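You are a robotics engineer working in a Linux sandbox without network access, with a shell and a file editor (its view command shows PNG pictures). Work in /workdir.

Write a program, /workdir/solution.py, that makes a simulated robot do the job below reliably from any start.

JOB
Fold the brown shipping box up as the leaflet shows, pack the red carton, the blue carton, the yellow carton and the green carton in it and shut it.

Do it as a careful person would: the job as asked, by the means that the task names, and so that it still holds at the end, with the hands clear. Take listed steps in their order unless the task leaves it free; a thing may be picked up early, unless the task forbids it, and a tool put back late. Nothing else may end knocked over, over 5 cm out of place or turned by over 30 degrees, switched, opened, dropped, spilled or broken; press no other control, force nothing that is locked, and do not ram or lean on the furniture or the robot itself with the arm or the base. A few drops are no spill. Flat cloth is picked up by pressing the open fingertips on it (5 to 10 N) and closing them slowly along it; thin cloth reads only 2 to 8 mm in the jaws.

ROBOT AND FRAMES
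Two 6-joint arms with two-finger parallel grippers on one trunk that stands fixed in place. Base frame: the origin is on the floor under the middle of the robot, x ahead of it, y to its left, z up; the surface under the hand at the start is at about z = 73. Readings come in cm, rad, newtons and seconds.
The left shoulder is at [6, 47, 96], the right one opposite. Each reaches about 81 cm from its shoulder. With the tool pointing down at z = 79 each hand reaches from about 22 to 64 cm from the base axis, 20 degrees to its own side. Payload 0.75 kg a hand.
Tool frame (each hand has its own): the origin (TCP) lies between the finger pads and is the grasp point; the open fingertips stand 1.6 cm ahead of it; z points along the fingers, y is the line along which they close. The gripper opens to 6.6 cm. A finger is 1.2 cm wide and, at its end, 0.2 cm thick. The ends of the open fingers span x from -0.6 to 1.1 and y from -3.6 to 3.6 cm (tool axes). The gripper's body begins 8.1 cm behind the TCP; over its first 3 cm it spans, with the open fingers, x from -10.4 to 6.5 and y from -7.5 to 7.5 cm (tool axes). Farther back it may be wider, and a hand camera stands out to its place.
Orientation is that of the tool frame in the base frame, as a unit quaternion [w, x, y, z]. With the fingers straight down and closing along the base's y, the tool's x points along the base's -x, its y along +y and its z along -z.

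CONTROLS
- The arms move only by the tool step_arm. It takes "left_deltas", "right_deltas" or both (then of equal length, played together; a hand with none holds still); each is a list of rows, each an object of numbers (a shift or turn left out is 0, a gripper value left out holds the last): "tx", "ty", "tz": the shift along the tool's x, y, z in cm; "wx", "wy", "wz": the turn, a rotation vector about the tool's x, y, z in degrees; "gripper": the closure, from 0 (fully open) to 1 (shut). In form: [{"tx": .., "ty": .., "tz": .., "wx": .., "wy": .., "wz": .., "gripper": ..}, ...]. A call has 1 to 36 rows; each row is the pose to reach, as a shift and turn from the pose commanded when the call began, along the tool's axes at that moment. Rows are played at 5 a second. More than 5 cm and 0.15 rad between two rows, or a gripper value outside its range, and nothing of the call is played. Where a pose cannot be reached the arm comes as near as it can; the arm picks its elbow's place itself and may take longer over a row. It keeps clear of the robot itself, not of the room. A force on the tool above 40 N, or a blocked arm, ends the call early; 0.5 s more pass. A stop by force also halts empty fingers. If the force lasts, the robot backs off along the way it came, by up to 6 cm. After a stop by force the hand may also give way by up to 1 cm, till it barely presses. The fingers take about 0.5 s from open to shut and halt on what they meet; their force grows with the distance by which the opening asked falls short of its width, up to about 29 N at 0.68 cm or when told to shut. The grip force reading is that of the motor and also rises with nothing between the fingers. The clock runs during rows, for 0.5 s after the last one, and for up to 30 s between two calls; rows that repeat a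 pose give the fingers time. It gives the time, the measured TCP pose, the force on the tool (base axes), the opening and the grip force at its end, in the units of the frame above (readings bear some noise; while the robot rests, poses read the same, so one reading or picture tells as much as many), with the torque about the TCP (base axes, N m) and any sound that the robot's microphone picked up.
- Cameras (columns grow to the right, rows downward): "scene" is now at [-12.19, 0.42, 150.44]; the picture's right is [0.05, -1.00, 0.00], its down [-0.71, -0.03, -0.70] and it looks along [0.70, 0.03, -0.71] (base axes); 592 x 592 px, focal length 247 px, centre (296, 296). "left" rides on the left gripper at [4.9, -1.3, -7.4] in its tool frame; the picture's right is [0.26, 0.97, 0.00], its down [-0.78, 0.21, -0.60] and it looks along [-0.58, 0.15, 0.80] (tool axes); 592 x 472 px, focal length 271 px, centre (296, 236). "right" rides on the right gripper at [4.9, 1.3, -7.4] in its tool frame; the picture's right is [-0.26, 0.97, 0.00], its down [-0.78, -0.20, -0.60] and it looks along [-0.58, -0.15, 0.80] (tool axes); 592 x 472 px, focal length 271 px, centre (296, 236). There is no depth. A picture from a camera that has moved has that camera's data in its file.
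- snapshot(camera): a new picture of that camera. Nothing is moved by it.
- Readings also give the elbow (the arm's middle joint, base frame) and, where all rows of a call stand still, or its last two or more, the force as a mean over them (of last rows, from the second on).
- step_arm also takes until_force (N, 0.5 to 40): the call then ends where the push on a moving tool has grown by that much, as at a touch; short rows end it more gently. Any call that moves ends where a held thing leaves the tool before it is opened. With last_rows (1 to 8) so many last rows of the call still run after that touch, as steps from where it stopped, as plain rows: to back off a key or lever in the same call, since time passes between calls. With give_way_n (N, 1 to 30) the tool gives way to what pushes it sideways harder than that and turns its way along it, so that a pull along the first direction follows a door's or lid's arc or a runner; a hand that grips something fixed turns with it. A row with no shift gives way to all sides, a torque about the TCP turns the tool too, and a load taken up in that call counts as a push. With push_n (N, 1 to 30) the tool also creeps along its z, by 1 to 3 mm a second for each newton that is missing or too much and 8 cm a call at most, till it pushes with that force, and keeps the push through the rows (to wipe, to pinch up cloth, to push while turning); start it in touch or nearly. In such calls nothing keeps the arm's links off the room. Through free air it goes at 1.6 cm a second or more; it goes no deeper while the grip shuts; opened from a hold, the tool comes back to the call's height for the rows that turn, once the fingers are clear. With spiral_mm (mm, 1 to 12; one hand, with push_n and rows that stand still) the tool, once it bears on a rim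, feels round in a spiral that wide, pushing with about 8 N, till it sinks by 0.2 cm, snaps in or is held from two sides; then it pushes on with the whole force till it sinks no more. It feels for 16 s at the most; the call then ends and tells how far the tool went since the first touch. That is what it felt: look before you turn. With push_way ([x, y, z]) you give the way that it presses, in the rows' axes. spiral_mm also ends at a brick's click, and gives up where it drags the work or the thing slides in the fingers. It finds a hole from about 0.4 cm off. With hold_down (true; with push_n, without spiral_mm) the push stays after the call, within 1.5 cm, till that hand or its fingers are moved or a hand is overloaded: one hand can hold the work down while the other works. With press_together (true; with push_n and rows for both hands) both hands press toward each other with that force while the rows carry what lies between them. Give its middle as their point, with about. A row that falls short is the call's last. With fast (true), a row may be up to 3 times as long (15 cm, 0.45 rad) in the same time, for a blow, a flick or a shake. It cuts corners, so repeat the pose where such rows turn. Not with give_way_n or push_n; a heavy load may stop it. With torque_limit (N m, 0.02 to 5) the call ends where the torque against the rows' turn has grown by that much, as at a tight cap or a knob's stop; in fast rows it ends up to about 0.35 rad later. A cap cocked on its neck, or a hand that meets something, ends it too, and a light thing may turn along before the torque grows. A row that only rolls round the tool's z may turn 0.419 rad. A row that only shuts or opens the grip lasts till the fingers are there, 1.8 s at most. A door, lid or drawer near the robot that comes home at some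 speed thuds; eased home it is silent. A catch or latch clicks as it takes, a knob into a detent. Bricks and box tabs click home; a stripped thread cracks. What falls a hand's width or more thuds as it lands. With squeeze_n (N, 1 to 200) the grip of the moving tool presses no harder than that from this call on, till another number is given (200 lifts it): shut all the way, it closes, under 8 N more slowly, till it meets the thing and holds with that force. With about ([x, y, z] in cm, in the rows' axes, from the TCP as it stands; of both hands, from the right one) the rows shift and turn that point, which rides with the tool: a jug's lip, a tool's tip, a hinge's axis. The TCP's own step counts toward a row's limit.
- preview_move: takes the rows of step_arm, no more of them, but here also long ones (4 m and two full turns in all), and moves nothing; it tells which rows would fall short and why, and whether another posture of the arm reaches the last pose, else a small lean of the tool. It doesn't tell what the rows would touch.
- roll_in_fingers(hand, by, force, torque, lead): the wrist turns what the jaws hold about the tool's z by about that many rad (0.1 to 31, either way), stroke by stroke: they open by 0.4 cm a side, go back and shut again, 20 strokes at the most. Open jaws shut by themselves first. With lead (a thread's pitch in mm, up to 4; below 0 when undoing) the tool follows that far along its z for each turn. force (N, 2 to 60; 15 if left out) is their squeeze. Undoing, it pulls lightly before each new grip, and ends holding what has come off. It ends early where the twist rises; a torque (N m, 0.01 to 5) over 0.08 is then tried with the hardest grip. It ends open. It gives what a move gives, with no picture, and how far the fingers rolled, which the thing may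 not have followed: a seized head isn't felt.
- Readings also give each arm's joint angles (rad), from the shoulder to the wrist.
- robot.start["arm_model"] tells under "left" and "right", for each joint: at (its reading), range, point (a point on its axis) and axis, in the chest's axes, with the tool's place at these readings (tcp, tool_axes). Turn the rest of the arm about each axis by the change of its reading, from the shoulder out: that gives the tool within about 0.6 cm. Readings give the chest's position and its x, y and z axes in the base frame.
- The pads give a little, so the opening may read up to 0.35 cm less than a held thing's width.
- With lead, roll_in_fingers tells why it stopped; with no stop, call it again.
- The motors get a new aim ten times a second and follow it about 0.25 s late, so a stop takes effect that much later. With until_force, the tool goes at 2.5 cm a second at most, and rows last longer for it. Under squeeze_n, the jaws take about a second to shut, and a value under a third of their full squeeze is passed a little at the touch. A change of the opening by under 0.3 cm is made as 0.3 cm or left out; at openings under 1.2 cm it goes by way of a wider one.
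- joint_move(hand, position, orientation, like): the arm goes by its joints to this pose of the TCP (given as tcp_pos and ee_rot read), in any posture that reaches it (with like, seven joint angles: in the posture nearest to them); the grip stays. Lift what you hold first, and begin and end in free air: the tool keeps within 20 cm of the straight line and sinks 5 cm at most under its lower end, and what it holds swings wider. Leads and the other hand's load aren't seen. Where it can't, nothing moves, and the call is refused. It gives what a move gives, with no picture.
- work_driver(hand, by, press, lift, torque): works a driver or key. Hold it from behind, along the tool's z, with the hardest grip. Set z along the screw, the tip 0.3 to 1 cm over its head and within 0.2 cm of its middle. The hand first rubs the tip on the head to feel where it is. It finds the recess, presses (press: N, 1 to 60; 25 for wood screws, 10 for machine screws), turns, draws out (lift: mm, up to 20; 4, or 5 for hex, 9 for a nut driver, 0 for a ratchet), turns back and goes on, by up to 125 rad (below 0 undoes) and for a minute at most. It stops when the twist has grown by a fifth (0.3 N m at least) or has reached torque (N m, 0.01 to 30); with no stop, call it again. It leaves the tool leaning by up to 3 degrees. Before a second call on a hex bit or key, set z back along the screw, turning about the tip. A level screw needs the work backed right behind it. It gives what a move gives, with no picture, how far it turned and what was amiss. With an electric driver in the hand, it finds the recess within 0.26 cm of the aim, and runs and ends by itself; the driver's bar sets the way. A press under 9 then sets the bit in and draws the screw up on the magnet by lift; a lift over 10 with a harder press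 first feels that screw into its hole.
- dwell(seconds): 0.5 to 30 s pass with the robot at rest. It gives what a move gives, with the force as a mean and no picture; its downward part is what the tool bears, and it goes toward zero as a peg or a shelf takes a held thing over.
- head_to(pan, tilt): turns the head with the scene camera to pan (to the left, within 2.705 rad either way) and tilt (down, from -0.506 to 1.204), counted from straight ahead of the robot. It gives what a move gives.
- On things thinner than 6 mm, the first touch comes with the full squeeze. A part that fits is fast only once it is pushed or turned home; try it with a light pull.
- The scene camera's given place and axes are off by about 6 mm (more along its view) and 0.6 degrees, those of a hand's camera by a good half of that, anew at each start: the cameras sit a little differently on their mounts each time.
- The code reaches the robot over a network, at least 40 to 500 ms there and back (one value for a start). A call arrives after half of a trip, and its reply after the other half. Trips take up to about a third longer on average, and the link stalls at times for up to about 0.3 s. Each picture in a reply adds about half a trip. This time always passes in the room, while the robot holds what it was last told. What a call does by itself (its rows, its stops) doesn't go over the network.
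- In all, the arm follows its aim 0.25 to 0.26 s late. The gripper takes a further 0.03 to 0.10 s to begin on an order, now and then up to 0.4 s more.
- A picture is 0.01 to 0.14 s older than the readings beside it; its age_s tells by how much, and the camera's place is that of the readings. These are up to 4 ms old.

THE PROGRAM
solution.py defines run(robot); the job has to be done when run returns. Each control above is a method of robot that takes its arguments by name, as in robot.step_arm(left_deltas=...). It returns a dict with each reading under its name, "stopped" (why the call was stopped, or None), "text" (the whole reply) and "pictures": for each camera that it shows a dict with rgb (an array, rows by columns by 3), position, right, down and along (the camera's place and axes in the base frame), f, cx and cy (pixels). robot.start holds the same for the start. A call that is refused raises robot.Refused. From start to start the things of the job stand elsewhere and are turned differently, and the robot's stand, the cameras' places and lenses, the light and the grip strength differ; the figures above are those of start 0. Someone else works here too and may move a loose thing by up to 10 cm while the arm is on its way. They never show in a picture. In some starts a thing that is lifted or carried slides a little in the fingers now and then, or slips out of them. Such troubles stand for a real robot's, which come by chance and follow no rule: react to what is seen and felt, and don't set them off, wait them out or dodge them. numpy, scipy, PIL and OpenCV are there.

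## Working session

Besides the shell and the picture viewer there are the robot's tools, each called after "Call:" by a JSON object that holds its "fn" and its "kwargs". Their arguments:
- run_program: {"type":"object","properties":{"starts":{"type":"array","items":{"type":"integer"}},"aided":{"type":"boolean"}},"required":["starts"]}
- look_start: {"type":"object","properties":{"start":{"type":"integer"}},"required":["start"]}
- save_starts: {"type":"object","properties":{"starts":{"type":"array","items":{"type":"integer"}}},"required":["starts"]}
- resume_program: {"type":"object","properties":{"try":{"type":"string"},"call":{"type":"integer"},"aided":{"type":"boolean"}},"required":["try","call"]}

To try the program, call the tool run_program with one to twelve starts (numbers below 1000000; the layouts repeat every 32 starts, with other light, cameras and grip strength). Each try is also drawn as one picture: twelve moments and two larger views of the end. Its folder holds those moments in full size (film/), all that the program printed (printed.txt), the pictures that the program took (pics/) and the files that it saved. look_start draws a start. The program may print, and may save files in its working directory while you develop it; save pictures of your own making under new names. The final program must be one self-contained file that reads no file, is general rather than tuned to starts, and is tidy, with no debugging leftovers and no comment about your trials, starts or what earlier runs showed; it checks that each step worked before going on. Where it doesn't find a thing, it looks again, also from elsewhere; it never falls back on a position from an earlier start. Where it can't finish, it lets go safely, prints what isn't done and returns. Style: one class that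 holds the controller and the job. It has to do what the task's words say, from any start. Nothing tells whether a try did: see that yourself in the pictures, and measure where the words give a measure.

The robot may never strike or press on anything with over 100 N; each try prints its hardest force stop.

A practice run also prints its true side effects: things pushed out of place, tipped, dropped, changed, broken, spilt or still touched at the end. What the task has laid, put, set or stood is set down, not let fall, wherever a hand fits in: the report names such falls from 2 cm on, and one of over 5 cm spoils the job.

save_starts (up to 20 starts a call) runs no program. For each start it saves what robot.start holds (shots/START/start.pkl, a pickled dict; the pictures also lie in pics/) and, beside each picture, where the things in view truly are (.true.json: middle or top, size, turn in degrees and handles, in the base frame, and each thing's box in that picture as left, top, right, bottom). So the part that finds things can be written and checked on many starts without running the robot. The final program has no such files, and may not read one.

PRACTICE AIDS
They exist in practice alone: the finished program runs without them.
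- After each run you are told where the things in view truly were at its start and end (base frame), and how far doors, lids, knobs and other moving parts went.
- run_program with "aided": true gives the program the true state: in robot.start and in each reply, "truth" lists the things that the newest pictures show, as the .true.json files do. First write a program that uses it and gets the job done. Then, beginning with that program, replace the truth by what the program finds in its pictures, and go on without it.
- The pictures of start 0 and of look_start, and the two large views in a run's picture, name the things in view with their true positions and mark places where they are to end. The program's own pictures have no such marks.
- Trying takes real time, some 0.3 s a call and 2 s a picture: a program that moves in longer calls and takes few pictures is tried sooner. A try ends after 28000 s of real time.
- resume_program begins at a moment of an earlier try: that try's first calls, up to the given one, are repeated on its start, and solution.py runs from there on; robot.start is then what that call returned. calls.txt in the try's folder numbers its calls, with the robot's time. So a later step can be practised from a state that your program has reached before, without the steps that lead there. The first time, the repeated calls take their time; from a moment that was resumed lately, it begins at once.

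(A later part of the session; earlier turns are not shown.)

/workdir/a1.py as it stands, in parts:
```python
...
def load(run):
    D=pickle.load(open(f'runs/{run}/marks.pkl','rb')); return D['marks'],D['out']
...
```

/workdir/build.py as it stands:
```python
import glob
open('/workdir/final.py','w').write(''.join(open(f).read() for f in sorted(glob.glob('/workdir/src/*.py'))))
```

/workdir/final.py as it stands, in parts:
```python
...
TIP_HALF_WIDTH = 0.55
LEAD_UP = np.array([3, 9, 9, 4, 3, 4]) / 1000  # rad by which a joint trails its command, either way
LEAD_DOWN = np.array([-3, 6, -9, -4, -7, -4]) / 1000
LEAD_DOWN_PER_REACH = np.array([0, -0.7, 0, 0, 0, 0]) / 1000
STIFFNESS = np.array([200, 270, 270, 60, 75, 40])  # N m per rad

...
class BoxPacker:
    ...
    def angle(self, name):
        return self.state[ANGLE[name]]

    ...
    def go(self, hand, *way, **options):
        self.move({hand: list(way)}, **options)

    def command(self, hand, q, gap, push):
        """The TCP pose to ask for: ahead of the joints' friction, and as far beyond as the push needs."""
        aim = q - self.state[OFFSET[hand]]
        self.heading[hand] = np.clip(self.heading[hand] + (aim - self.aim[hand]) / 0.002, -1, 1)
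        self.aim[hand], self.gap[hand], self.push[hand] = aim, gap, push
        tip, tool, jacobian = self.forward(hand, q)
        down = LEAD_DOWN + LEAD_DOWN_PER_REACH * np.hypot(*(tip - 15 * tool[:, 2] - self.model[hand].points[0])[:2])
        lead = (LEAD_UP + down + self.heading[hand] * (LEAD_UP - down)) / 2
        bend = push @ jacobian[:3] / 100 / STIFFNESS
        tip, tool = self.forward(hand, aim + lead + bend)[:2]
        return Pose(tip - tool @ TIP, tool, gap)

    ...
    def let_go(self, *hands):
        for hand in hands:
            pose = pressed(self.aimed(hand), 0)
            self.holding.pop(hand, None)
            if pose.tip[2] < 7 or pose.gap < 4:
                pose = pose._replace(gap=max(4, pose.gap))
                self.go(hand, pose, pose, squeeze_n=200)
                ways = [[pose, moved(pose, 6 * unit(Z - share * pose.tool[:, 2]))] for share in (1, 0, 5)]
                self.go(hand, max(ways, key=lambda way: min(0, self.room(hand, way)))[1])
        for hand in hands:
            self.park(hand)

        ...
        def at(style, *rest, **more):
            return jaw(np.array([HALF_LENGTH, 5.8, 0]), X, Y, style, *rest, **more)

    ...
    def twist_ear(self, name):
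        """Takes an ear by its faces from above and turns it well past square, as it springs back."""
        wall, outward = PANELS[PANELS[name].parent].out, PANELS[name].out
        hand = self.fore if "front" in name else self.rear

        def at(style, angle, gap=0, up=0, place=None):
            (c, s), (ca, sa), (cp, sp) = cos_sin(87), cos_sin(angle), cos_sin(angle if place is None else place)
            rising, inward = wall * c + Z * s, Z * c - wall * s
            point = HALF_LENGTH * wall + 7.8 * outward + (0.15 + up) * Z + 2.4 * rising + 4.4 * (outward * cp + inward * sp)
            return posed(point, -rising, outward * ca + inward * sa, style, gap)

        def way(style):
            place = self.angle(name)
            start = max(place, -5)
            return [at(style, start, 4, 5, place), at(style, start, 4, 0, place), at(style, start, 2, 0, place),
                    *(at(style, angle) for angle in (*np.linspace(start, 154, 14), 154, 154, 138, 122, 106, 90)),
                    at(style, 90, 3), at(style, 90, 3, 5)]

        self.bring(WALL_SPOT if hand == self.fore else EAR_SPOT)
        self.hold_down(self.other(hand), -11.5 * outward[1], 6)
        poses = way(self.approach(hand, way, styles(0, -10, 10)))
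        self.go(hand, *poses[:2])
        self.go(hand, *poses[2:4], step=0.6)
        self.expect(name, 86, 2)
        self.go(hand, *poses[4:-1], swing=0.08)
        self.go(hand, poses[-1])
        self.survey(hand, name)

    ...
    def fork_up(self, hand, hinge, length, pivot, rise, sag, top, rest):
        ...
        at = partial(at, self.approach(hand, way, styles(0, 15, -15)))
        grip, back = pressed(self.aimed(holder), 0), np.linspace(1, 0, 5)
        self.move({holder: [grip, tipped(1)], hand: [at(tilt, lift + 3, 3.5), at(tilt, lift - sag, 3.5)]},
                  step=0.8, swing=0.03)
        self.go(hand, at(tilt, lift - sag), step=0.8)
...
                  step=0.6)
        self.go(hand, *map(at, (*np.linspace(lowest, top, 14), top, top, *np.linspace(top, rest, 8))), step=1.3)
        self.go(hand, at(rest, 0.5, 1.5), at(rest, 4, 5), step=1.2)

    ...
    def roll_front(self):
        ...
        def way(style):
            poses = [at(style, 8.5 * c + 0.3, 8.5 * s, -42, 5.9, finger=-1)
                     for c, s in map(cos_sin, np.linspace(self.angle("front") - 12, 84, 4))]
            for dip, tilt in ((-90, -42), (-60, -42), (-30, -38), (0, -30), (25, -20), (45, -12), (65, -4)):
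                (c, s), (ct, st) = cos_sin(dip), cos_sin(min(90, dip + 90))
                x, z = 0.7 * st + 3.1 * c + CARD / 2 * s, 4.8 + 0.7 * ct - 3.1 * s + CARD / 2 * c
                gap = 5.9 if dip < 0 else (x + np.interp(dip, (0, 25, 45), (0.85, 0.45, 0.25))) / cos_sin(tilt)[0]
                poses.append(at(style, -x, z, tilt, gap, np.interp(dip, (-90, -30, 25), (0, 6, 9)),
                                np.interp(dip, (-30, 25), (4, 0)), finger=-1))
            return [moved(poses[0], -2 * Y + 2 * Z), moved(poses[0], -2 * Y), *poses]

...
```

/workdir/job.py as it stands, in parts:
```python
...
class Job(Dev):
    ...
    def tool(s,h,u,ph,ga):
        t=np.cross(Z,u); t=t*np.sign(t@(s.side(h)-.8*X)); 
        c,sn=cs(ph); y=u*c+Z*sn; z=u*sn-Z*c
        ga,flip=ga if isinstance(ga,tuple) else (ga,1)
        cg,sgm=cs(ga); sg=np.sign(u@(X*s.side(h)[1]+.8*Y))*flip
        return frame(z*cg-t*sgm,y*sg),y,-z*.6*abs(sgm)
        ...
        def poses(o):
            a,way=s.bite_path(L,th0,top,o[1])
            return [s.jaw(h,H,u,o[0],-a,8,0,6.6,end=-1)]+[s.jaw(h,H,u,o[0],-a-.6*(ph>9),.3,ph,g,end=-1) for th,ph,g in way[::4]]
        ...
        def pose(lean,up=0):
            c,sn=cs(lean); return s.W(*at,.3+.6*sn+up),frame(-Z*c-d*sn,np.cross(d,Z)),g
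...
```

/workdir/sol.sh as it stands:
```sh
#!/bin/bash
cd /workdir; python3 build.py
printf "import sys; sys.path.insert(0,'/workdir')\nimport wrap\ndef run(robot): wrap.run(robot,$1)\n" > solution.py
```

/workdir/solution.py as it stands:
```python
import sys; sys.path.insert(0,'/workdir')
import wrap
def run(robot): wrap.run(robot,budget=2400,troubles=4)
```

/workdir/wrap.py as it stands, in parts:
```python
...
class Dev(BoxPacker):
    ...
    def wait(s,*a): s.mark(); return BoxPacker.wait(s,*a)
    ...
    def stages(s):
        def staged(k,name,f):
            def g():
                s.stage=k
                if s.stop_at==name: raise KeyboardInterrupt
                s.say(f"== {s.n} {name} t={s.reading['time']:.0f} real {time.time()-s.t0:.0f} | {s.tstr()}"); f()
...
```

View /workdir/pics/lead.png

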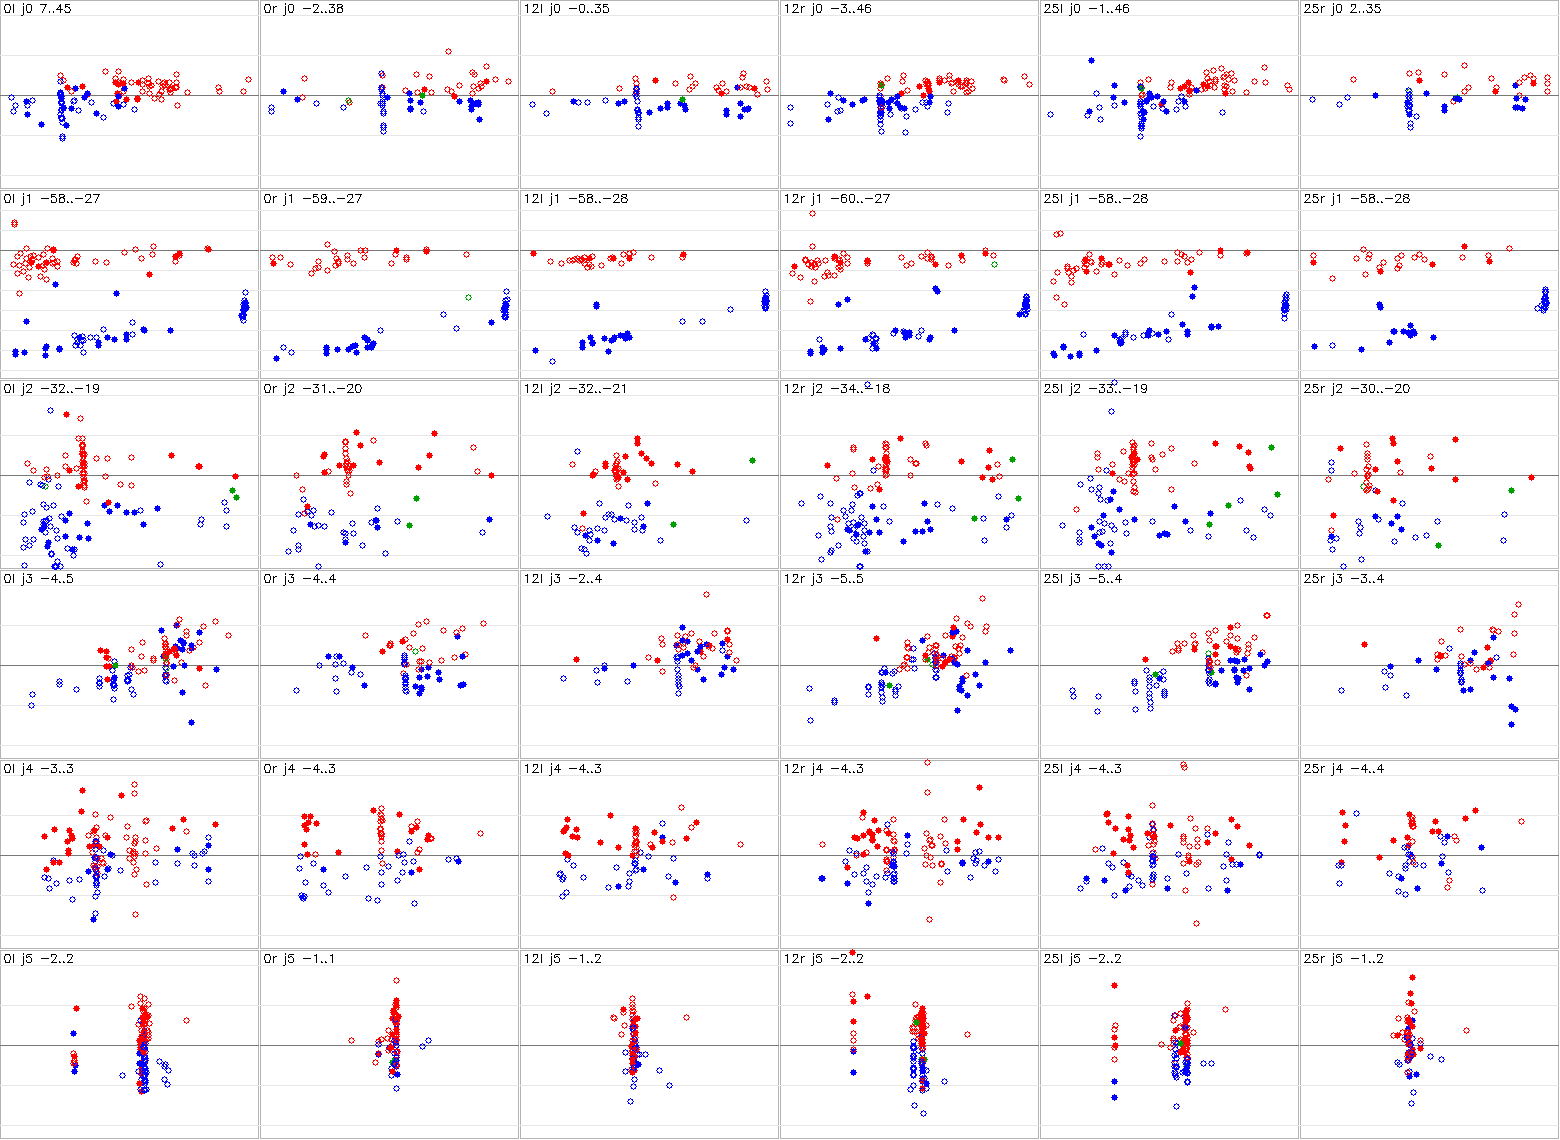

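```bash
cd /workdir; cat > a9.py <<'EOF'
import pickle,numpy as np
np.set_printoptions(precision=2,suppress=True,linewidth=200)
D=pickle.load(open('lead.pkl','rb'))
def rob(F,y):
    w=np.ones(len(y))
    for _ in range(20):
        c=np.linalg.lstsq(F*w[:,None],y*w,rcond=None)[0]; r=y-F@c; w=1/np.sqrt(1+(r/3)**2)
    return c,np.median(abs(r))*1.48
A=np.vstack(list(D.values()))
for j in range(6):
  for fast in (0,1):
    o=f'j{j} fast{fast}'
    for hd in (1,-1):
        B=A[(A[:,6+j]*hd>.9)&(A[:,24]==fast)&(abs(A[:,26+j])>8)]
        F=np.c_[np.ones(len(B)),B[:,12+j]] if j else np.ones((len(B),1))
        c,r=rob(F,B[:,j]); o+=f' | {hd} n{len(B)} {c} mean{np.median(B[:,j]):.1f} res{r:.1f}'
    print(o)
for k,B in D.items():
    print(k,[np.median(B[B[:,7]*hd>.9,1]-s*B[B[:,7]*hd>.9,13]).round(1) for hd,s in ((1,.22),(-1,.8))],[np.median(B[B[:,8]*hd>.9,2]).round(1) for hd in (1,-1)])
EOF
python3 a9.py | sed 's/np.float64//g'; grep -h "held" runs/06[7-9]*/printed.txt runs/04[24]*/printed.txt| head -12
```

```text
j0 fast0 | 1 n15 [0.59] mean0.5 res1.4 | -1 n64 [-2.89] mean-3.2 res2.0
j0 fast1 | 1 n199 [2.59] mean2.7 res1.8 | -1 n180 [-2.87] mean-2.8 res2.5
j1 fast0 | 1 n32 [6.4  0.24] mean-4.9 res2.1 | -1 n114 [-13.03   0.68] mean-44.4 res2.7
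j1 fast1 | 1 n202 [6.57 0.25] mean-5.4 res3.2 | -1 n184 [-3.54  0.85] mean-29.3 res2.8
j2 fast0 | 1 n58 [-0.06 -0.11] mean2.6 res3.5 | -1 n55 [1.32 0.52] mean-12.5 res3.2
j2 fast1 | 1 n194 [17.11  0.54] mean2.1 res3.2 | -1 n190 [-7.25  0.19] mean-12.6 res5.2
j3 fast0 | 1 n13 [2.23 0.06] mean2.3 res2.5 | -1 n87 [-1.27  0.52] mean-0.4 res5.2
j3 fast1 | 1 n193 [1.42 1.58] mean3.9 res3.7 | -1 n178 [-3.52  1.26] mean-3.6 res3.0
j4 fast0 | 1 n115 [5.01 0.05] mean4.8 res3.7 | -1 n28 [-3.69  1.27] mean-4.5 res4.2
j4 fast1 | 1 n177 [3.28 0.19] mean3.3 res4.9 | -1 n206 [-2.55  1.19] mean-3.2 res3.7
j5 fast0 | 1 n91 [ 1.43 -1.88] mean1.5 res6.5 | -1 n21 [-3.27  2.66] mean-4.1 res6.2
j5 fast1 | 1 n201 [3.58 3.81] mean3.2 res4.4 | -1 n185 [-4.36 -1.62] mean-4.3 res4.1
('077_start0', 'left') [(5.5), (-6.8)] [(2.2), (-12.4)]
('077_start0', 'right') [(5.9), (-7.8)] [(2.3), (-12.8)]
('077_start12', 'left') [(6.2), (-4.9)] [(1.1), (-13.0)]
('077_start12', 'right') [(5.0), (-5.5)] [(2.9), (-12.5)]
('077_start25', 'left') [(4.0), (-5.9)] [(3.0), (-12.5)]
('077_start25', 'right') [(5.2), (-3.7)] [(0.5), (-13.3)]
  !! 142 stopped in row 1 (left hand): the held thing left the tool; the commanded pose is now the  []
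bite 78 a=4.8 78:85/0/-0.6/a5.2 87:93/0/-0.5/a5.2 96:100/0/-0.3/a5.2 105:110/0/-0.4/a5.1 114:119/0/-0.4/a5.1 123:128/0/-0.4/a5.0 132:138/0/-0.5/a4.9 140:144/0/-0.5/a4.7 149:148/10/-0.4/a4.4 held 153.2
  !! 160 stopped in row 1 (left hand): the held thing left the tool; the commanded pose is now the  []
bite 81 a=5.0 81:86/0/-0.6/a4.8 89:94/0/-0.5/a4.8 98:100/0/-0.3/a4.8 106:106/0/-0.1/a5.0 114:123/0/-0.7/a5.0 123:127/0/-0.4/a4.8 131:139/0/-0.7/a4.8 140:145/0/-0.8/a4.4 148:148/6/-0.4/a4.4 held 150.3
   held  45:47/87 90:91/88 120:121/89 154:150/90 [39.0, 6.6, 73.1] -178.0 t0 sR=90 feR=150 beR=-18 beL=-24 wL=1
   held  45:46/88 90:90/87 120:122/86 154:154/85 [39.3, 6.6, 73.2] -179.0 t1 sL=85 feL=154 beR=-18 beL=-24 wL=1
   held  45:44/88 90:87/86 120:118/86 154:152/84 [36.7, 0.3, 73.2] 176.0 t0 sR=84 sL=86 feR=85 feL=88 beR=153
   held  45:45/86 90:90/86 120:119/86 154:151/86 [36.5, 0.2, 73.2] 176.0 t0 sR=86 sL=86 feR=85 feL=88 beL=152 wL=1
  !! 279 stopped in row 2 (left hand): the held thing left the tool; the commanded pose is now the  []
   held  45:46/86 90:91/87 120:121/89 152:148/90 [38.9, 6.5, 73.1] -180.0 t0 sR=90 feR=149 beR=-4 wL=1
   held  45:45/86 90:91/86 120:122/86 152:154/86 [39.2, 6.4, 73.2] 179.0 t0 sL=86 feL=154 beR=-4
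   held  45:44/86 90:89/86 120:119/86 152:151/85 [36.8, 0.6, 73.1] 177.0 t0 sR=85 sL=78 feR=85 feL=87 beR=151
```

```bash
cd /workdir; cat > ed.py <<'EOF'
def sub(f,a,b):
    s=open(f).read(); assert s.count(a)==1,(f,a,s.count(a)); open(f,'w').write(s.replace(a,b))
def span(f,a,b,new):
    s=open(f).read(); i=s.index(a); j=s.index(b,i); open(f,'w').write(s[:i]+new+s[j:])
H,A,E,L,F,D=[f'/workdir/src/{n}.py' for n in ('1head','2arm','3eye','4look','5fold','6lid')]
EOF
python3 - <<'EOF'
from ed import *
span(H,'LEAD_UP =','STIFFNESS','''LEAD = np.array([[3, 6.5, 2.5, 3, 4, 3.5], [-3, -5, -12.5, -3, -4, -3.5]]) / 1000  # rad that a joint trails, either way
LEAD_PER_REACH = np.outer([-0.245, -0.83], np.eye(6)[1]) / 1000
''')
span(A,'        down = LEAD_DOWN','        bend =','''        reach = np.hypot(*(tip - 15 * tool[:, 2] - self.model[hand].points[0])[:2])
        rising, falling = LEAD + LEAD_PER_REACH * reach
        lead = (rising + falling + self.heading[hand] * (rising - falling)) / 2
''')
sub(F,'''                    *(at(style, angle) for angle in (*np.linspace(start, 154, 14), 154, 154, 138, 122, 106, 90)),
                    at(style, 90, 3), at(style, 90, 3, 5)]''','''                    *(at(style, angle) for angle in (*np.linspace(start, 154, 12), 154, 154, 138, 122, 106, 90)),
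                    at(style, 90, 3), at(style, 90, 3, 5)]''')
sub(F,'''        self.go(hand, *poses[4:-1], swing=0.08)
''','''        self.go(hand, *poses[4:-6])
        if 'far' in name: self.wait(3)
        self.go(hand, *poses[-6:-1])
''')
sub(F,'''np.linspace(self.angle("front") - 12, 84, 4)''','''np.linspace(max(31, self.angle("front") - 12), 84, 4)''')
sub(F,'''                pose = pose._replace(gap=max(4, pose.gap))
                self.go(hand, pose, pose, squeeze_n=200)''','''                unloaded, pose = pose, pose._replace(gap=max(4, pose.gap))
                self.go(hand, unloaded, pose, pose, squeeze_n=200)''')
sub(F,'''        self.go(hand, *map(at, (*np.linspace(lowest, top, 14), top, top, *np.linspace(top, rest, 8))), step=1.3)
''','''        self.go(hand, *map(at, (*np.linspace(lowest, top, 14), top, top)), step=1.3)
        self.go(hand, *map(at, np.linspace(top, rest, 8)), step=1.3)
''')
EOF
./sol.sh "src='077_start25',stop='folding the wings',budget=1200,troubles=1"; sed -i "s/s.stop_at==name/s.stop_at and s.stop_at in name/" wrap.py; grep -E "^ *24[3-8] " runs/077_start25/calls.txt
```

```text
243 566.8 s step_arm
244 572.0 s step_arm
245 573.0 s step_arm
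246 576.2 s step_arm
247 576.4 s snapshot
248 580.4 s step_arm
```

```bash
cd /workdir && cat solution.py && wc -l src/*.py && cat src/5fold.py
```

```text
import sys; sys.path.insert(0,'/workdir')
import wrap
def run(robot): wrap.run(robot,src='077_start25',stop='folding the wings',budget=1200,troubles=1)
  247 src/1head.py
  285 src/2arm.py
  227 src/3eye.py
  181 src/4look.py
  404 src/5fold.py
  308 src/6lid.py
 1652 total

    # Steps that are checked and repeated

    def until(self, aim, done, step, *creases, tries=4):
        """Repeats a step until its aim is seen to be reached; after trouble, lets go and looks again first."""
        for _ in range(tries):
            if done():
                return
            try:
                step()
            except RuntimeError as trouble:
                print(f"{aim}: {trouble}")
                self.let_go(*HANDS)
                self.observe("scene", span=16)
                self.survey(self.fore, *creases, y=4)
                self.park(self.fore)
        if not done():
            raise RuntimeError(f"{aim} did not succeed")

    def let_go(self, *hands):
        for hand in hands:
            pose = pressed(self.aimed(hand), 0)
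            self.holding.pop(hand, None)
            if pose.tip[2] < 7 or pose.gap < 4:
                unloaded, pose = pose, pose._replace(gap=max(4, pose.gap))
                self.go(hand, unloaded, pose, pose, squeeze_n=200)
                ways = [[pose, moved(pose, 6 * unit(Z - share * pose.tool[:, 2]))] for share in (1, 0, 5)]
                self.go(hand, max(ways, key=lambda way: min(0, self.room(hand, way)))[1])
        for hand in hands:
            self.park(hand)

    # Holding and moving the box

    def hold_down(self, hand, y, gap):
        """Presses the box onto the table with two spaced fingertips."""
        def way(style):
            pose = posed(np.array([0, y, CARD]), -Z, self.own_side(hand), style, gap)
            return [moved(pose, 8 * Z), moved(pose, 0.3 * Z), pose, pressed(pose, 20)]

        if self.holding.get(hand) != y:
            self.let_go(*HANDS)
            self.go(hand, *way(self.approach(hand, way, styles(38, 44, 30, 22, flips=(1,)), 0.12)), step=1.2)
            self.holding[hand] = y

    def grip_wall(self, hand, point, side, leans, further):
        """Takes a standing wall by its faces, in a way that leaves room for what further(grip) then does."""
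        def way(style):
            pose = posed(point + 2 * Z, -Z, side, style, 4)
            return [moved(pose, 6 * Z), pose, *further(pose)]

        hover, pose = way(self.approach(hand, way, styles(*leans), 0.14))[:2]
        self.go(hand, hover, pose)
        self.go(hand, pose._replace(gap=0))

    def grip_near_wall(self, y, further):
        """The jaws come in off centre: a push from outside slides the box, one from inside would unfold the wall."""
        self.grip_wall(self.rear, np.array([HALF_LENGTH - 0.3, y, CARD / 2]), Y, WALL_LEANS, further)

    def hold_front(self, spot):
        """Has the fore hand hold the box down by its rolled front wall, at this spot."""
        if self.holding.get(self.fore) != "front":
            self.let_go(*HANDS)
            self.grip_wall(self.fore, -7.8 * Y, X, (0, 10, -10, 20), lambda grip: [self.carried(grip, spot)])
            self.go(self.fore, pressed(self.aimed(self.fore), 12))
            self.holding[self.fore] = "front"
        if not self.is_at(spot):
            self.slide(self.fore, spot)

    def is_at(self, spot, slack=0.9):
        x, y, yaw = self.state[PLACE] - spot
        return np.hypot(x, y) < slack and abs(yaw) < 3 * slack

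    def carried(self, pose, spot):
        return self.to_box(self.to_base(pose, spot))

    def slide(self, hand, spot):
        """Moves the box, which the hand grips, over the table."""
        start = self.aimed(hand)
        goal = self.carried(start, spot)
        self.go(hand, pressed(start, 0), moved(pressed(goal, 0), 0.1 * Z), goal, step=1, swing=0.04)
        self.state[PLACE] = spot
        self.loosen(PLACE, (0.4, 0.4, 1.5))

    def drag(self, spot):
        """Moves the flat blank with the fingertips of both hands; they slip, so they go farther than it has to."""
        def way(hand, option):
            point, lean = option
            start = posed(np.array([*point, CARD]), -Z, self.own_side(hand), (lean, 1), 1.5)
            end = self.carried(start, self.state[PLACE] + gain * (spot - self.state[PLACE]))
            return [moved(start, 6 * Z), moved(start, 0.5 * Z), start, pressed(start, 15),
                    pressed(end, 15), end, moved(end, 5 * Z)]

        ends = [Pose(y * Y, np.eye(3)) for y in (-9, 20)]
        gain = min(1.35, 12 / max(np.linalg.norm(self.carried(end, spot).tip - end.tip) for end in ends))
        options = {hand: [((x, y), lean) for lean in (12, 28) for y in ys for x in (0, 6, -6)]
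                   for hand, ys in ((self.fore, (-9, -15)), (self.rear, (20, 26, 13)))}
        chosen = {hand: self.approach(hand, partial(way, hand), options[hand], 0.1) for hand in options}
        ways = {hand: way(hand, option) for hand, option in chosen.items()}
        self.move({hand: poses[:4] for hand, poses in ways.items()}, step=1.2)
        self.move({hand: poses[4:] for hand, poses in ways.items()}, step=0.8)
        self.state[PLACE] += gain / 1.35 * (spot - self.state[PLACE])
        self.loosen(PLACE, (2, 2, 6))
        self.let_go(*HANDS)
        self.observe("scene")

    def carry(self, spot):
        self.grip_near_wall(3, lambda grip: [self.carried(grip, spot), moved(self.carried(grip, spot), 6 * Z)])
        self.slide(self.rear, spot)
        self.let_go(self.rear)

    def bring(self, spot, slack=0.9):
        """Moves the box to a spot, by whatever it offers to hold on to."""
        def step():
            self.let_go(*HANDS)
            if self.angle("top") > 45:
                self.hold_front(spot)
                self.let_go(self.fore)
            elif self.angle("near wall") > 65:
                self.carry(spot)
            else:
                self.drag(spot)
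            self.survey(self.fore, y=4)

        self.until("moving the box", lambda: self.is_at(spot, slack), step, tries=7)

    # The side walls

    @staticmethod
    def bite_path(length, start, top, most):
        """How the jaws fold a panel while the inner fingertip pins the card.

        Gives that fingertip's distance from the crease, and (panel's angle, jaws' tilt, gap) along the
        way. The outer pad first sticks to the panel's edge, then lets it slide as the jaws close.
        """
        c, s = cos_sin(start)
        pin, stuck_at = min(5.2, 5.9 - length * c - CARD / 2 * s), length * s - 0.25

        def jaws(angle):
            c, s = cos_sin(angle)
            edge = np.array([length * c + CARD / 2 * s + pin, length * s - CARD / 2 * (c + 1)])
            stuck = bearing(*edge) - np.degrees(np.arcsin(min(1, stuck_at / np.linalg.norm(edge))))
            tilt = min(most, max(stuck, angle - 75))
            ct, st = cos_sin(tilt)
            gap = (edge @ [ct + 0.07 * st, st - 0.07 * ct] if angle - tilt < 86
                   else (CARD / 2 * (1 + c) + pin * s) / (s * ct - c * st))
            return tilt, gap, stuck

        end = start
        while end < top and (jaws(end + 1)[2] < most or end - most > 47):
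            end += 1
        return pin, [(angle, *jaws(angle)[:2]) for angle in np.linspace(start, end, 9)]

    def bite(self, hand, name, along, length, top, helper=None):
        """Folds a panel on the table further between the jaws; a helper lifts one that is still flat."""
        panel, start = PANELS[name], 12 if helper else self.angle(name)
        hinge = np.array([*panel.hinge, 0]) + along * Y

        def inner(option, pin, tilt, gap, *forces, up=0):
            return jaw(hinge, panel.out, self.own_side(hand), (option[0], 1), -pin, CARD + up, tilt, gap, *forces,
                       finger=-1)

        def way(option):
            pin, path = self.bite_path(length, start, top, option[1])
            return [inner(option, pin, path[0][1], min(JAW, path[0][2] + 1.3), up=8),
                    *(inner(option, pin + 0.6 * (tilt > 9), tilt, gap) for _, tilt, gap in path[::4])]

        leans = (30, 35, 24) if helper else (12, 6, 24, 35, 0)
        option = self.approach(hand, way, [(lean, most) for most in (42, 32) for lean in leans],
                               neighbour=helper and helper.pose)
        pin, path = self.bite_path(length, start, top, option[1])
        at, (_, tilt, gap) = partial(inner, option), path[0]
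        wide = min(JAW, gap + 1.3)
        self.go(hand, at(pin, tilt, wide, up=length * cos_sin(start)[1] + 1), at(pin, tilt, wide, up=0.6), step=1.2)
        if helper:
            leaving = helper.lift()
            hinge = hinge - 0.3 * panel.out
        self.go(hand, at(pin, tilt, wide, up=0.2), at(pin, tilt, wide, 16), step=0.5)
        poses = [at(pin, tilt, gap, np.interp(angle, (120, 145), (16, 24)), 4,
                    np.interp(angle, (50, 90, 125, 145), (0.9, 0.3, 0.3, 0.6))) for angle, tilt, gap in path]
        self.go(hand, *poses[:1] * 3, squeeze_n=9)
        if helper:
            self.go(self.other(hand), *leaving, step=1, squeeze_n=9)
        easy, (angle, tilt, gap) = sum(angle < 125 for angle, _, _ in path), path[-1]
        self.go(hand, *(pose for pose in poses[1:easy] for _ in range(2)), swing=0.025, squeeze_n=9)
        self.expect(name, 0.58 * angle - 3)
        self.go(hand, *(pose for pose in poses[easy:] + poses[-1:] for _ in range(3)), poses[-1]._replace(push=-10 * Z),
                swing=0.025, squeeze_n=20)
        self.go(hand, *(at(pin, tilt, min(JAW, gap + more), 8) for more in (0.3, 0.9, 1.8, 3)),
                at(pin, tilt - 5, JAW, 2), at(pin - 0.3, tilt / 2, JAW, up=0.5), at(pin - 0.8, 0, JAW, up=2),
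                at(pin - 0.8, 0, JAW, up=7), step=0.6, squeeze_n=200)

    def pinch(self, hand, at, tilt):
        """Lifts the edge of a flat side wall a little, and gives the way to let go of it.

        The inner fingertip pins the box's floor; at the given tilt the outer one just clears the table.
        """
        def inner(*rest, up=0):
            return at(-pin, CARD + up, *rest, finger=-1)

        pin = JAW - WALL - 0.6
        self.go(hand, inner(tilt + 3, JAW, up=2), inner(tilt + 3, JAW, up=0.3), step=1.2, squeeze_n=200)
        self.go(hand, inner(tilt + 3, JAW, 10), inner(tilt, JAW, 18), inner(tilt, JAW, 18), step=0.5)
        self.go(hand, *[inner(tilt, JAW - 0.6, 18, 4, 0.9)] * 6, squeeze_n=9)
        across = [(WALL * c + CARD / 2 * s + pin, WALL * s - 0.22) for c, s in map(cos_sin, (4, 8, 12.5))]
        self.go(hand, *(inner(bearing(*line), np.hypot(*line), 18, 4, 0.9) for line in across), swing=0.012, squeeze_n=9)
        tilt, gap = bearing(*across[-1]), self.width(hand)
        if self.reading[hand + "_finger_force"] < 3:
            raise RuntimeError("the wall's edge slipped")
        return [inner(tilt, gap + 0.4, 4), inner(tilt, JAW, up=0.5), inner(0, JAW, up=3), inner(0, JAW, up=8)]

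    def start_near_wall(self, tilts):
        """The rear hand pinches the flat near wall up far enough for the fore hand to bite it."""
        def at(style, *rest, **more):
            return jaw(np.array([HALF_LENGTH, 5.8, 0]), X, Y, style, *rest, **more)

        def way(style):
            return [at(style, WALL + 0.6, 8, 2, JAW), at(style, WALL + 0.6, 0, -3, JAW), at(style, WALL - 1, 1, 10, JAW)]

        self.bring(FLAT_SPOT, 1.3)
        self.park(self.fore)
        at = partial(at, self.approach(self.rear, way, styles(30, 35, 40, flips=(1,)), 0.14))
        helper = SimpleNamespace(pose=at(WALL, 0, 0, JAW), lift=partial(self.pinch, self.rear, at, next(tilts)))
        self.bite(self.fore, "near wall", -5.8, WALL, 140, helper)
        self.park(self.rear)

    def start_far_wall(self):
        """The fore hand holds the far wall flat while the rear hand tips the box's floor up."""
        def heaved(grip, angle):
            wrist = swung(grip, grip.tip - 2 * Z, -Y, 0.6 * angle)
            return moved(wrist, swung(moved(grip, -2 * Z), pivot, -Y, angle).tip - grip.tip + 2 * Z)

        def way(style):
            pose = posed(pivot - 2.2 * X + 0.2 * Z, -Z, -Y, style, 0)
            return [moved(pose, 8 * Z), moved(pose, 0.5 * Z), pose, pressed(pose, 18)]

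        pivot = np.array([-HALF_LENGTH, -4, 0.1])
        self.bring(WALL_SPOT)
        self.park(self.fore)
        self.grip_near_wall(5, lambda grip: [heaved(grip, 27), heaved(grip, 54)])
        hold = way(self.approach(self.fore, way, styles(25, 15, 35, flips=(1,))))
        self.go(self.fore, *hold, step=1.2)
        grip = self.aimed(self.rear)
        self.go(self.rear, *(heaved(grip, angle) for angle in (*range(6, 55, 6), 54, 54, 45, 36, 27)), step=0.8)
        self.expect("far wall", 22)
        self.move({self.fore: [hold[2], moved(hold[2], 4 * Z), hold[0]],
                   self.rear: [heaved(grip, angle) for angle in (25, 12, 0)]}, step=1)
        self.let_go(self.rear)

    def ease_wall(self, name):
        """Bends a side wall that leans inward back, as its ears would catch on the floor."""
        hand, out = self.rear if name == "near wall" else self.fore, PANELS[name].out
        hinge, side = HALF_LENGTH * out + CARD / 2 * Z, self.own_side(hand)
        self.grip_wall(hand, hinge - 0.4 * out + 3 * side, side, WALL_LEANS, lambda grip: [])
        self.go(hand, *[swung(self.aimed(hand), hinge - 0.4 * out, np.cross(Z, out), 4)] * 2, swing=0.02)
        self.expect(name, 88)
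        self.let_go(hand)

    def raise_side_wall(self, name, spot, start):
        def step():
            if self.angle(name) < 11:
                start()
            else:
                self.bring(spot, 2.5)
                self.park(self.rear)
                if self.angle(name) > 90:
                    self.ease_wall(name)
                else:
                    self.bite(self.fore, name, -5, WALL, 140 if self.angle(name) < 60 else 154)
            self.survey(self.fore, name, x=PANELS[name].hinge[0] / 3)

        self.until(f"raising the {name}", lambda: 84.5 < self.angle(name) < 91.5, step, name, tries=10)

    # The ears

    def twist_ear(self, name):
        """Takes an ear by its faces from above and turns it well past square, as it springs back."""
        wall, outward = PANELS[PANELS[name].parent].out, PANELS[name].out
        hand = self.fore if "front" in name else self.rear

        def at(style, angle, gap=0, up=0, place=None):
            (c, s), (ca, sa), (cp, sp) = cos_sin(87), cos_sin(angle), cos_sin(angle if place is None else place)
            rising, inward = wall * c + Z * s, Z * c - wall * s
            point = HALF_LENGTH * wall + 7.8 * outward + (0.15 + up) * Z + 2.4 * rising + 4.4 * (outward * cp + inward * sp)
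            return posed(point, -rising, outward * ca + inward * sa, style, gap)

        def way(style):
            place = self.angle(name)
            start = max(place, -5)
            return [at(style, start, 4, 5, place), at(style, start, 4, 0, place), at(style, start, 2, 0, place),
                    *(at(style, angle) for angle in (*np.linspace(start, 154, 12), 154, 154, 138, 122, 106, 90)),
                    at(style, 90, 3), at(style, 90, 3, 5)]

        self.bring(WALL_SPOT if hand == self.fore else EAR_SPOT)
        self.hold_down(self.other(hand), -11.5 * outward[1], 6)
        poses = way(self.approach(hand, way, styles(0, -10, 10)))
        self.go(hand, *poses[:2])
        self.go(hand, *poses[2:4], step=0.6)
        self.expect(name, 86, 2)
        self.go(hand, *poses[4:-6])
        if 'far' in name: self.wait(3)
        self.go(hand, *poses[-6:-1])
        self.go(hand, poses[-1])
        self.survey(hand, name)

    # The front wall

    def fork_up(self, hand, hinge, length, pivot, rise, sag, top, rest):
        """Swings the free end of the blank up and back with open jaws.

        The other hand, which grips the box, first tips it about a pivot so that the end rises off the table.
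        """
        holder, out = self.other(hand), np.sign(hinge[1]) * Y
        tilt = np.degrees(rise / (abs(hinge[1] - pivot) + length))
        lift, lowest = rise - length * cos_sin(tilt)[1], np.degrees(np.arcsin(rise / length))

        def at(style, angle, up=0, away=0):
            (c, s), (ct, st) = cos_sin(angle), cos_sin(max(48, angle))
            return jaw(hinge, out, X, style, length * c - 2.6 * ct + away, up + length * s - 2.6 * st, -42, 4.6)

        def way(style):
            return [at(style, tilt, lift + 3, 3.5), at(style, tilt, lift - sag, 3.5),
                    *(at(style, angle) for angle in np.linspace(lowest, top, 5))]

        def tipped(share):
            return swung(grip, pivot * Y, np.cross(out, Z), share * tilt)

        at = partial(at, self.approach(hand, way, styles(0, 15, -15)))
        grip, back = pressed(self.aimed(holder), 0), np.linspace(1, 0, 5)
        self.move({holder: [grip, tipped(1)], hand: [at(tilt, lift + 3, 3.5), at(tilt, lift - sag, 3.5)]},
                  step=0.8, swing=0.03)
        self.go(hand, at(tilt, lift - sag), step=0.8)
        self.move({holder: [*map(tipped, back), pressed(grip, 14)],
                   hand: [at(np.degrees(np.arcsin((rise - share * lift) / length)), share * lift) for share in back]},
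                  step=0.6)
        self.go(hand, *map(at, (*np.linspace(lowest, top, 14), top, top)), step=1.3)
        self.go(hand, *map(at, np.linspace(top, rest, 8)), step=1.3)
        self.go(hand, at(rest, 0.5, 1.5), at(rest, 4, 5), step=1.2)

    def crease_front(self):
        self.bring(FRONT_SPOT)
        self.let_go(*HANDS)
        self.grip_near_wall(3, lambda grip: [swung(grip, 32.2 * Y, -X, 5)])
        self.expect("front", 0, 0.5)
        self.fork_up(self.fore, np.array([3, -HALF_WIDTH, CARD / 2]), 10, 32.2, 4.5, 1.3, 92, 56)
        self.expect("front", 48)
        self.let_go(self.rear)
        self.survey(self.fore, "front", y=-4)

    def roll_front(self):
        """Stands the front wall up with the outer finger and rolls its inner half over the ears with the other."""
        hand, at = self.fore, partial(jaw, np.array([0, -HALF_WIDTH, CARD / 2]), -Y, X)

        def way(style):
            poses = [at(style, 8.5 * c + 0.3, 8.5 * s, -42, 5.9, finger=-1)
                     for c, s in map(cos_sin, np.linspace(max(31, self.angle("front") - 12), 84, 4))]
            for dip, tilt in ((-90, -42), (-60, -42), (-30, -38), (0, -30), (25, -20), (45, -12), (65, -4)):
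                (c, s), (ct, st) = cos_sin(dip), cos_sin(min(90, dip + 90))
                x, z = 0.7 * st + 3.1 * c + CARD / 2 * s, 4.8 + 0.7 * ct - 3.1 * s + CARD / 2 * c
                gap = 5.9 if dip < 0 else (x + np.interp(dip, (0, 25, 45), (0.85, 0.45, 0.25))) / cos_sin(tilt)[0]
                poses.append(at(style, -x, z, tilt, gap, np.interp(dip, (-90, -30, 25), (0, 6, 9)),
                                np.interp(dip, (-30, 25), (4, 0)), finger=-1))
            return [moved(poses[0], -2 * Y + 2 * Z), moved(poses[0], -2 * Y), *poses]

        def clamp(tilt, gap):
            return at(style, 0.15, 1.65, tilt, gap, squeeze=JAW)

        self.bring(FRONT_SPOT, 1.5)
        self.hold_down(self.rear, 3, 2)
        style = self.approach(hand, lambda style: way(style)[:11], styles(0, 15))
        poses = way(style)
        self.go(hand, *poses[:7], step=1)
        self.go(hand, *poses[7:], step=0.4)
        self.go(hand, at(style, 0.15, 1.65, 4, 2.4), step=0.4)
        self.go(hand, clamp(4, 2), clamp(4, 2))
        if self.width(hand) > 1.3:
            self.go(hand, *(clamp(*pair) for pair in ((-2, 1.8), (-8, 1.5), (-14, 1.3), (-7, 1.1))), swing=0.04)
        self.go(hand, clamp(0, 1), clamp(0, 1), swing=0.04)
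        for name, angle in (("front", 90), ("top", 85), ("inner", 95)):
            self.expect(name, angle, 1)
        self.let_go(*HANDS)
        self.survey(hand, "front", "inner")

    def press_front(self):
        """Pushes the inner wall's tabs home into their slots."""
        def way(style):
            pose = posed(np.array([0, -7.9, 5.15]), -Z, -Y, style, 5)
            return [moved(pose, 5 * Z), moved(pose, 0.5 * Z), *[pressed(pose, 26)] * 3, pose, moved(pose, 4 * Z)]

        self.let_go(*HANDS)
        self.go(self.fore, *way(self.approach(self.fore, way, styles(0, 15))), step=0.8)
        self.expect("top", 90, 1)
        self.expect("inner", 90, 1)

    def close_front(self):
        def step():
            if self.angle("front") < 30:
                return self.crease_front()
            self.roll_front()
            if self.angle("front") > 80:
                self.press_front()
                self.survey(self.fore, "front")

        self.until("rolling the front wall", lambda: min(self.angle("front"), self.angle("top")) > 82, step,
                   "front", "inner", tries=6)
```

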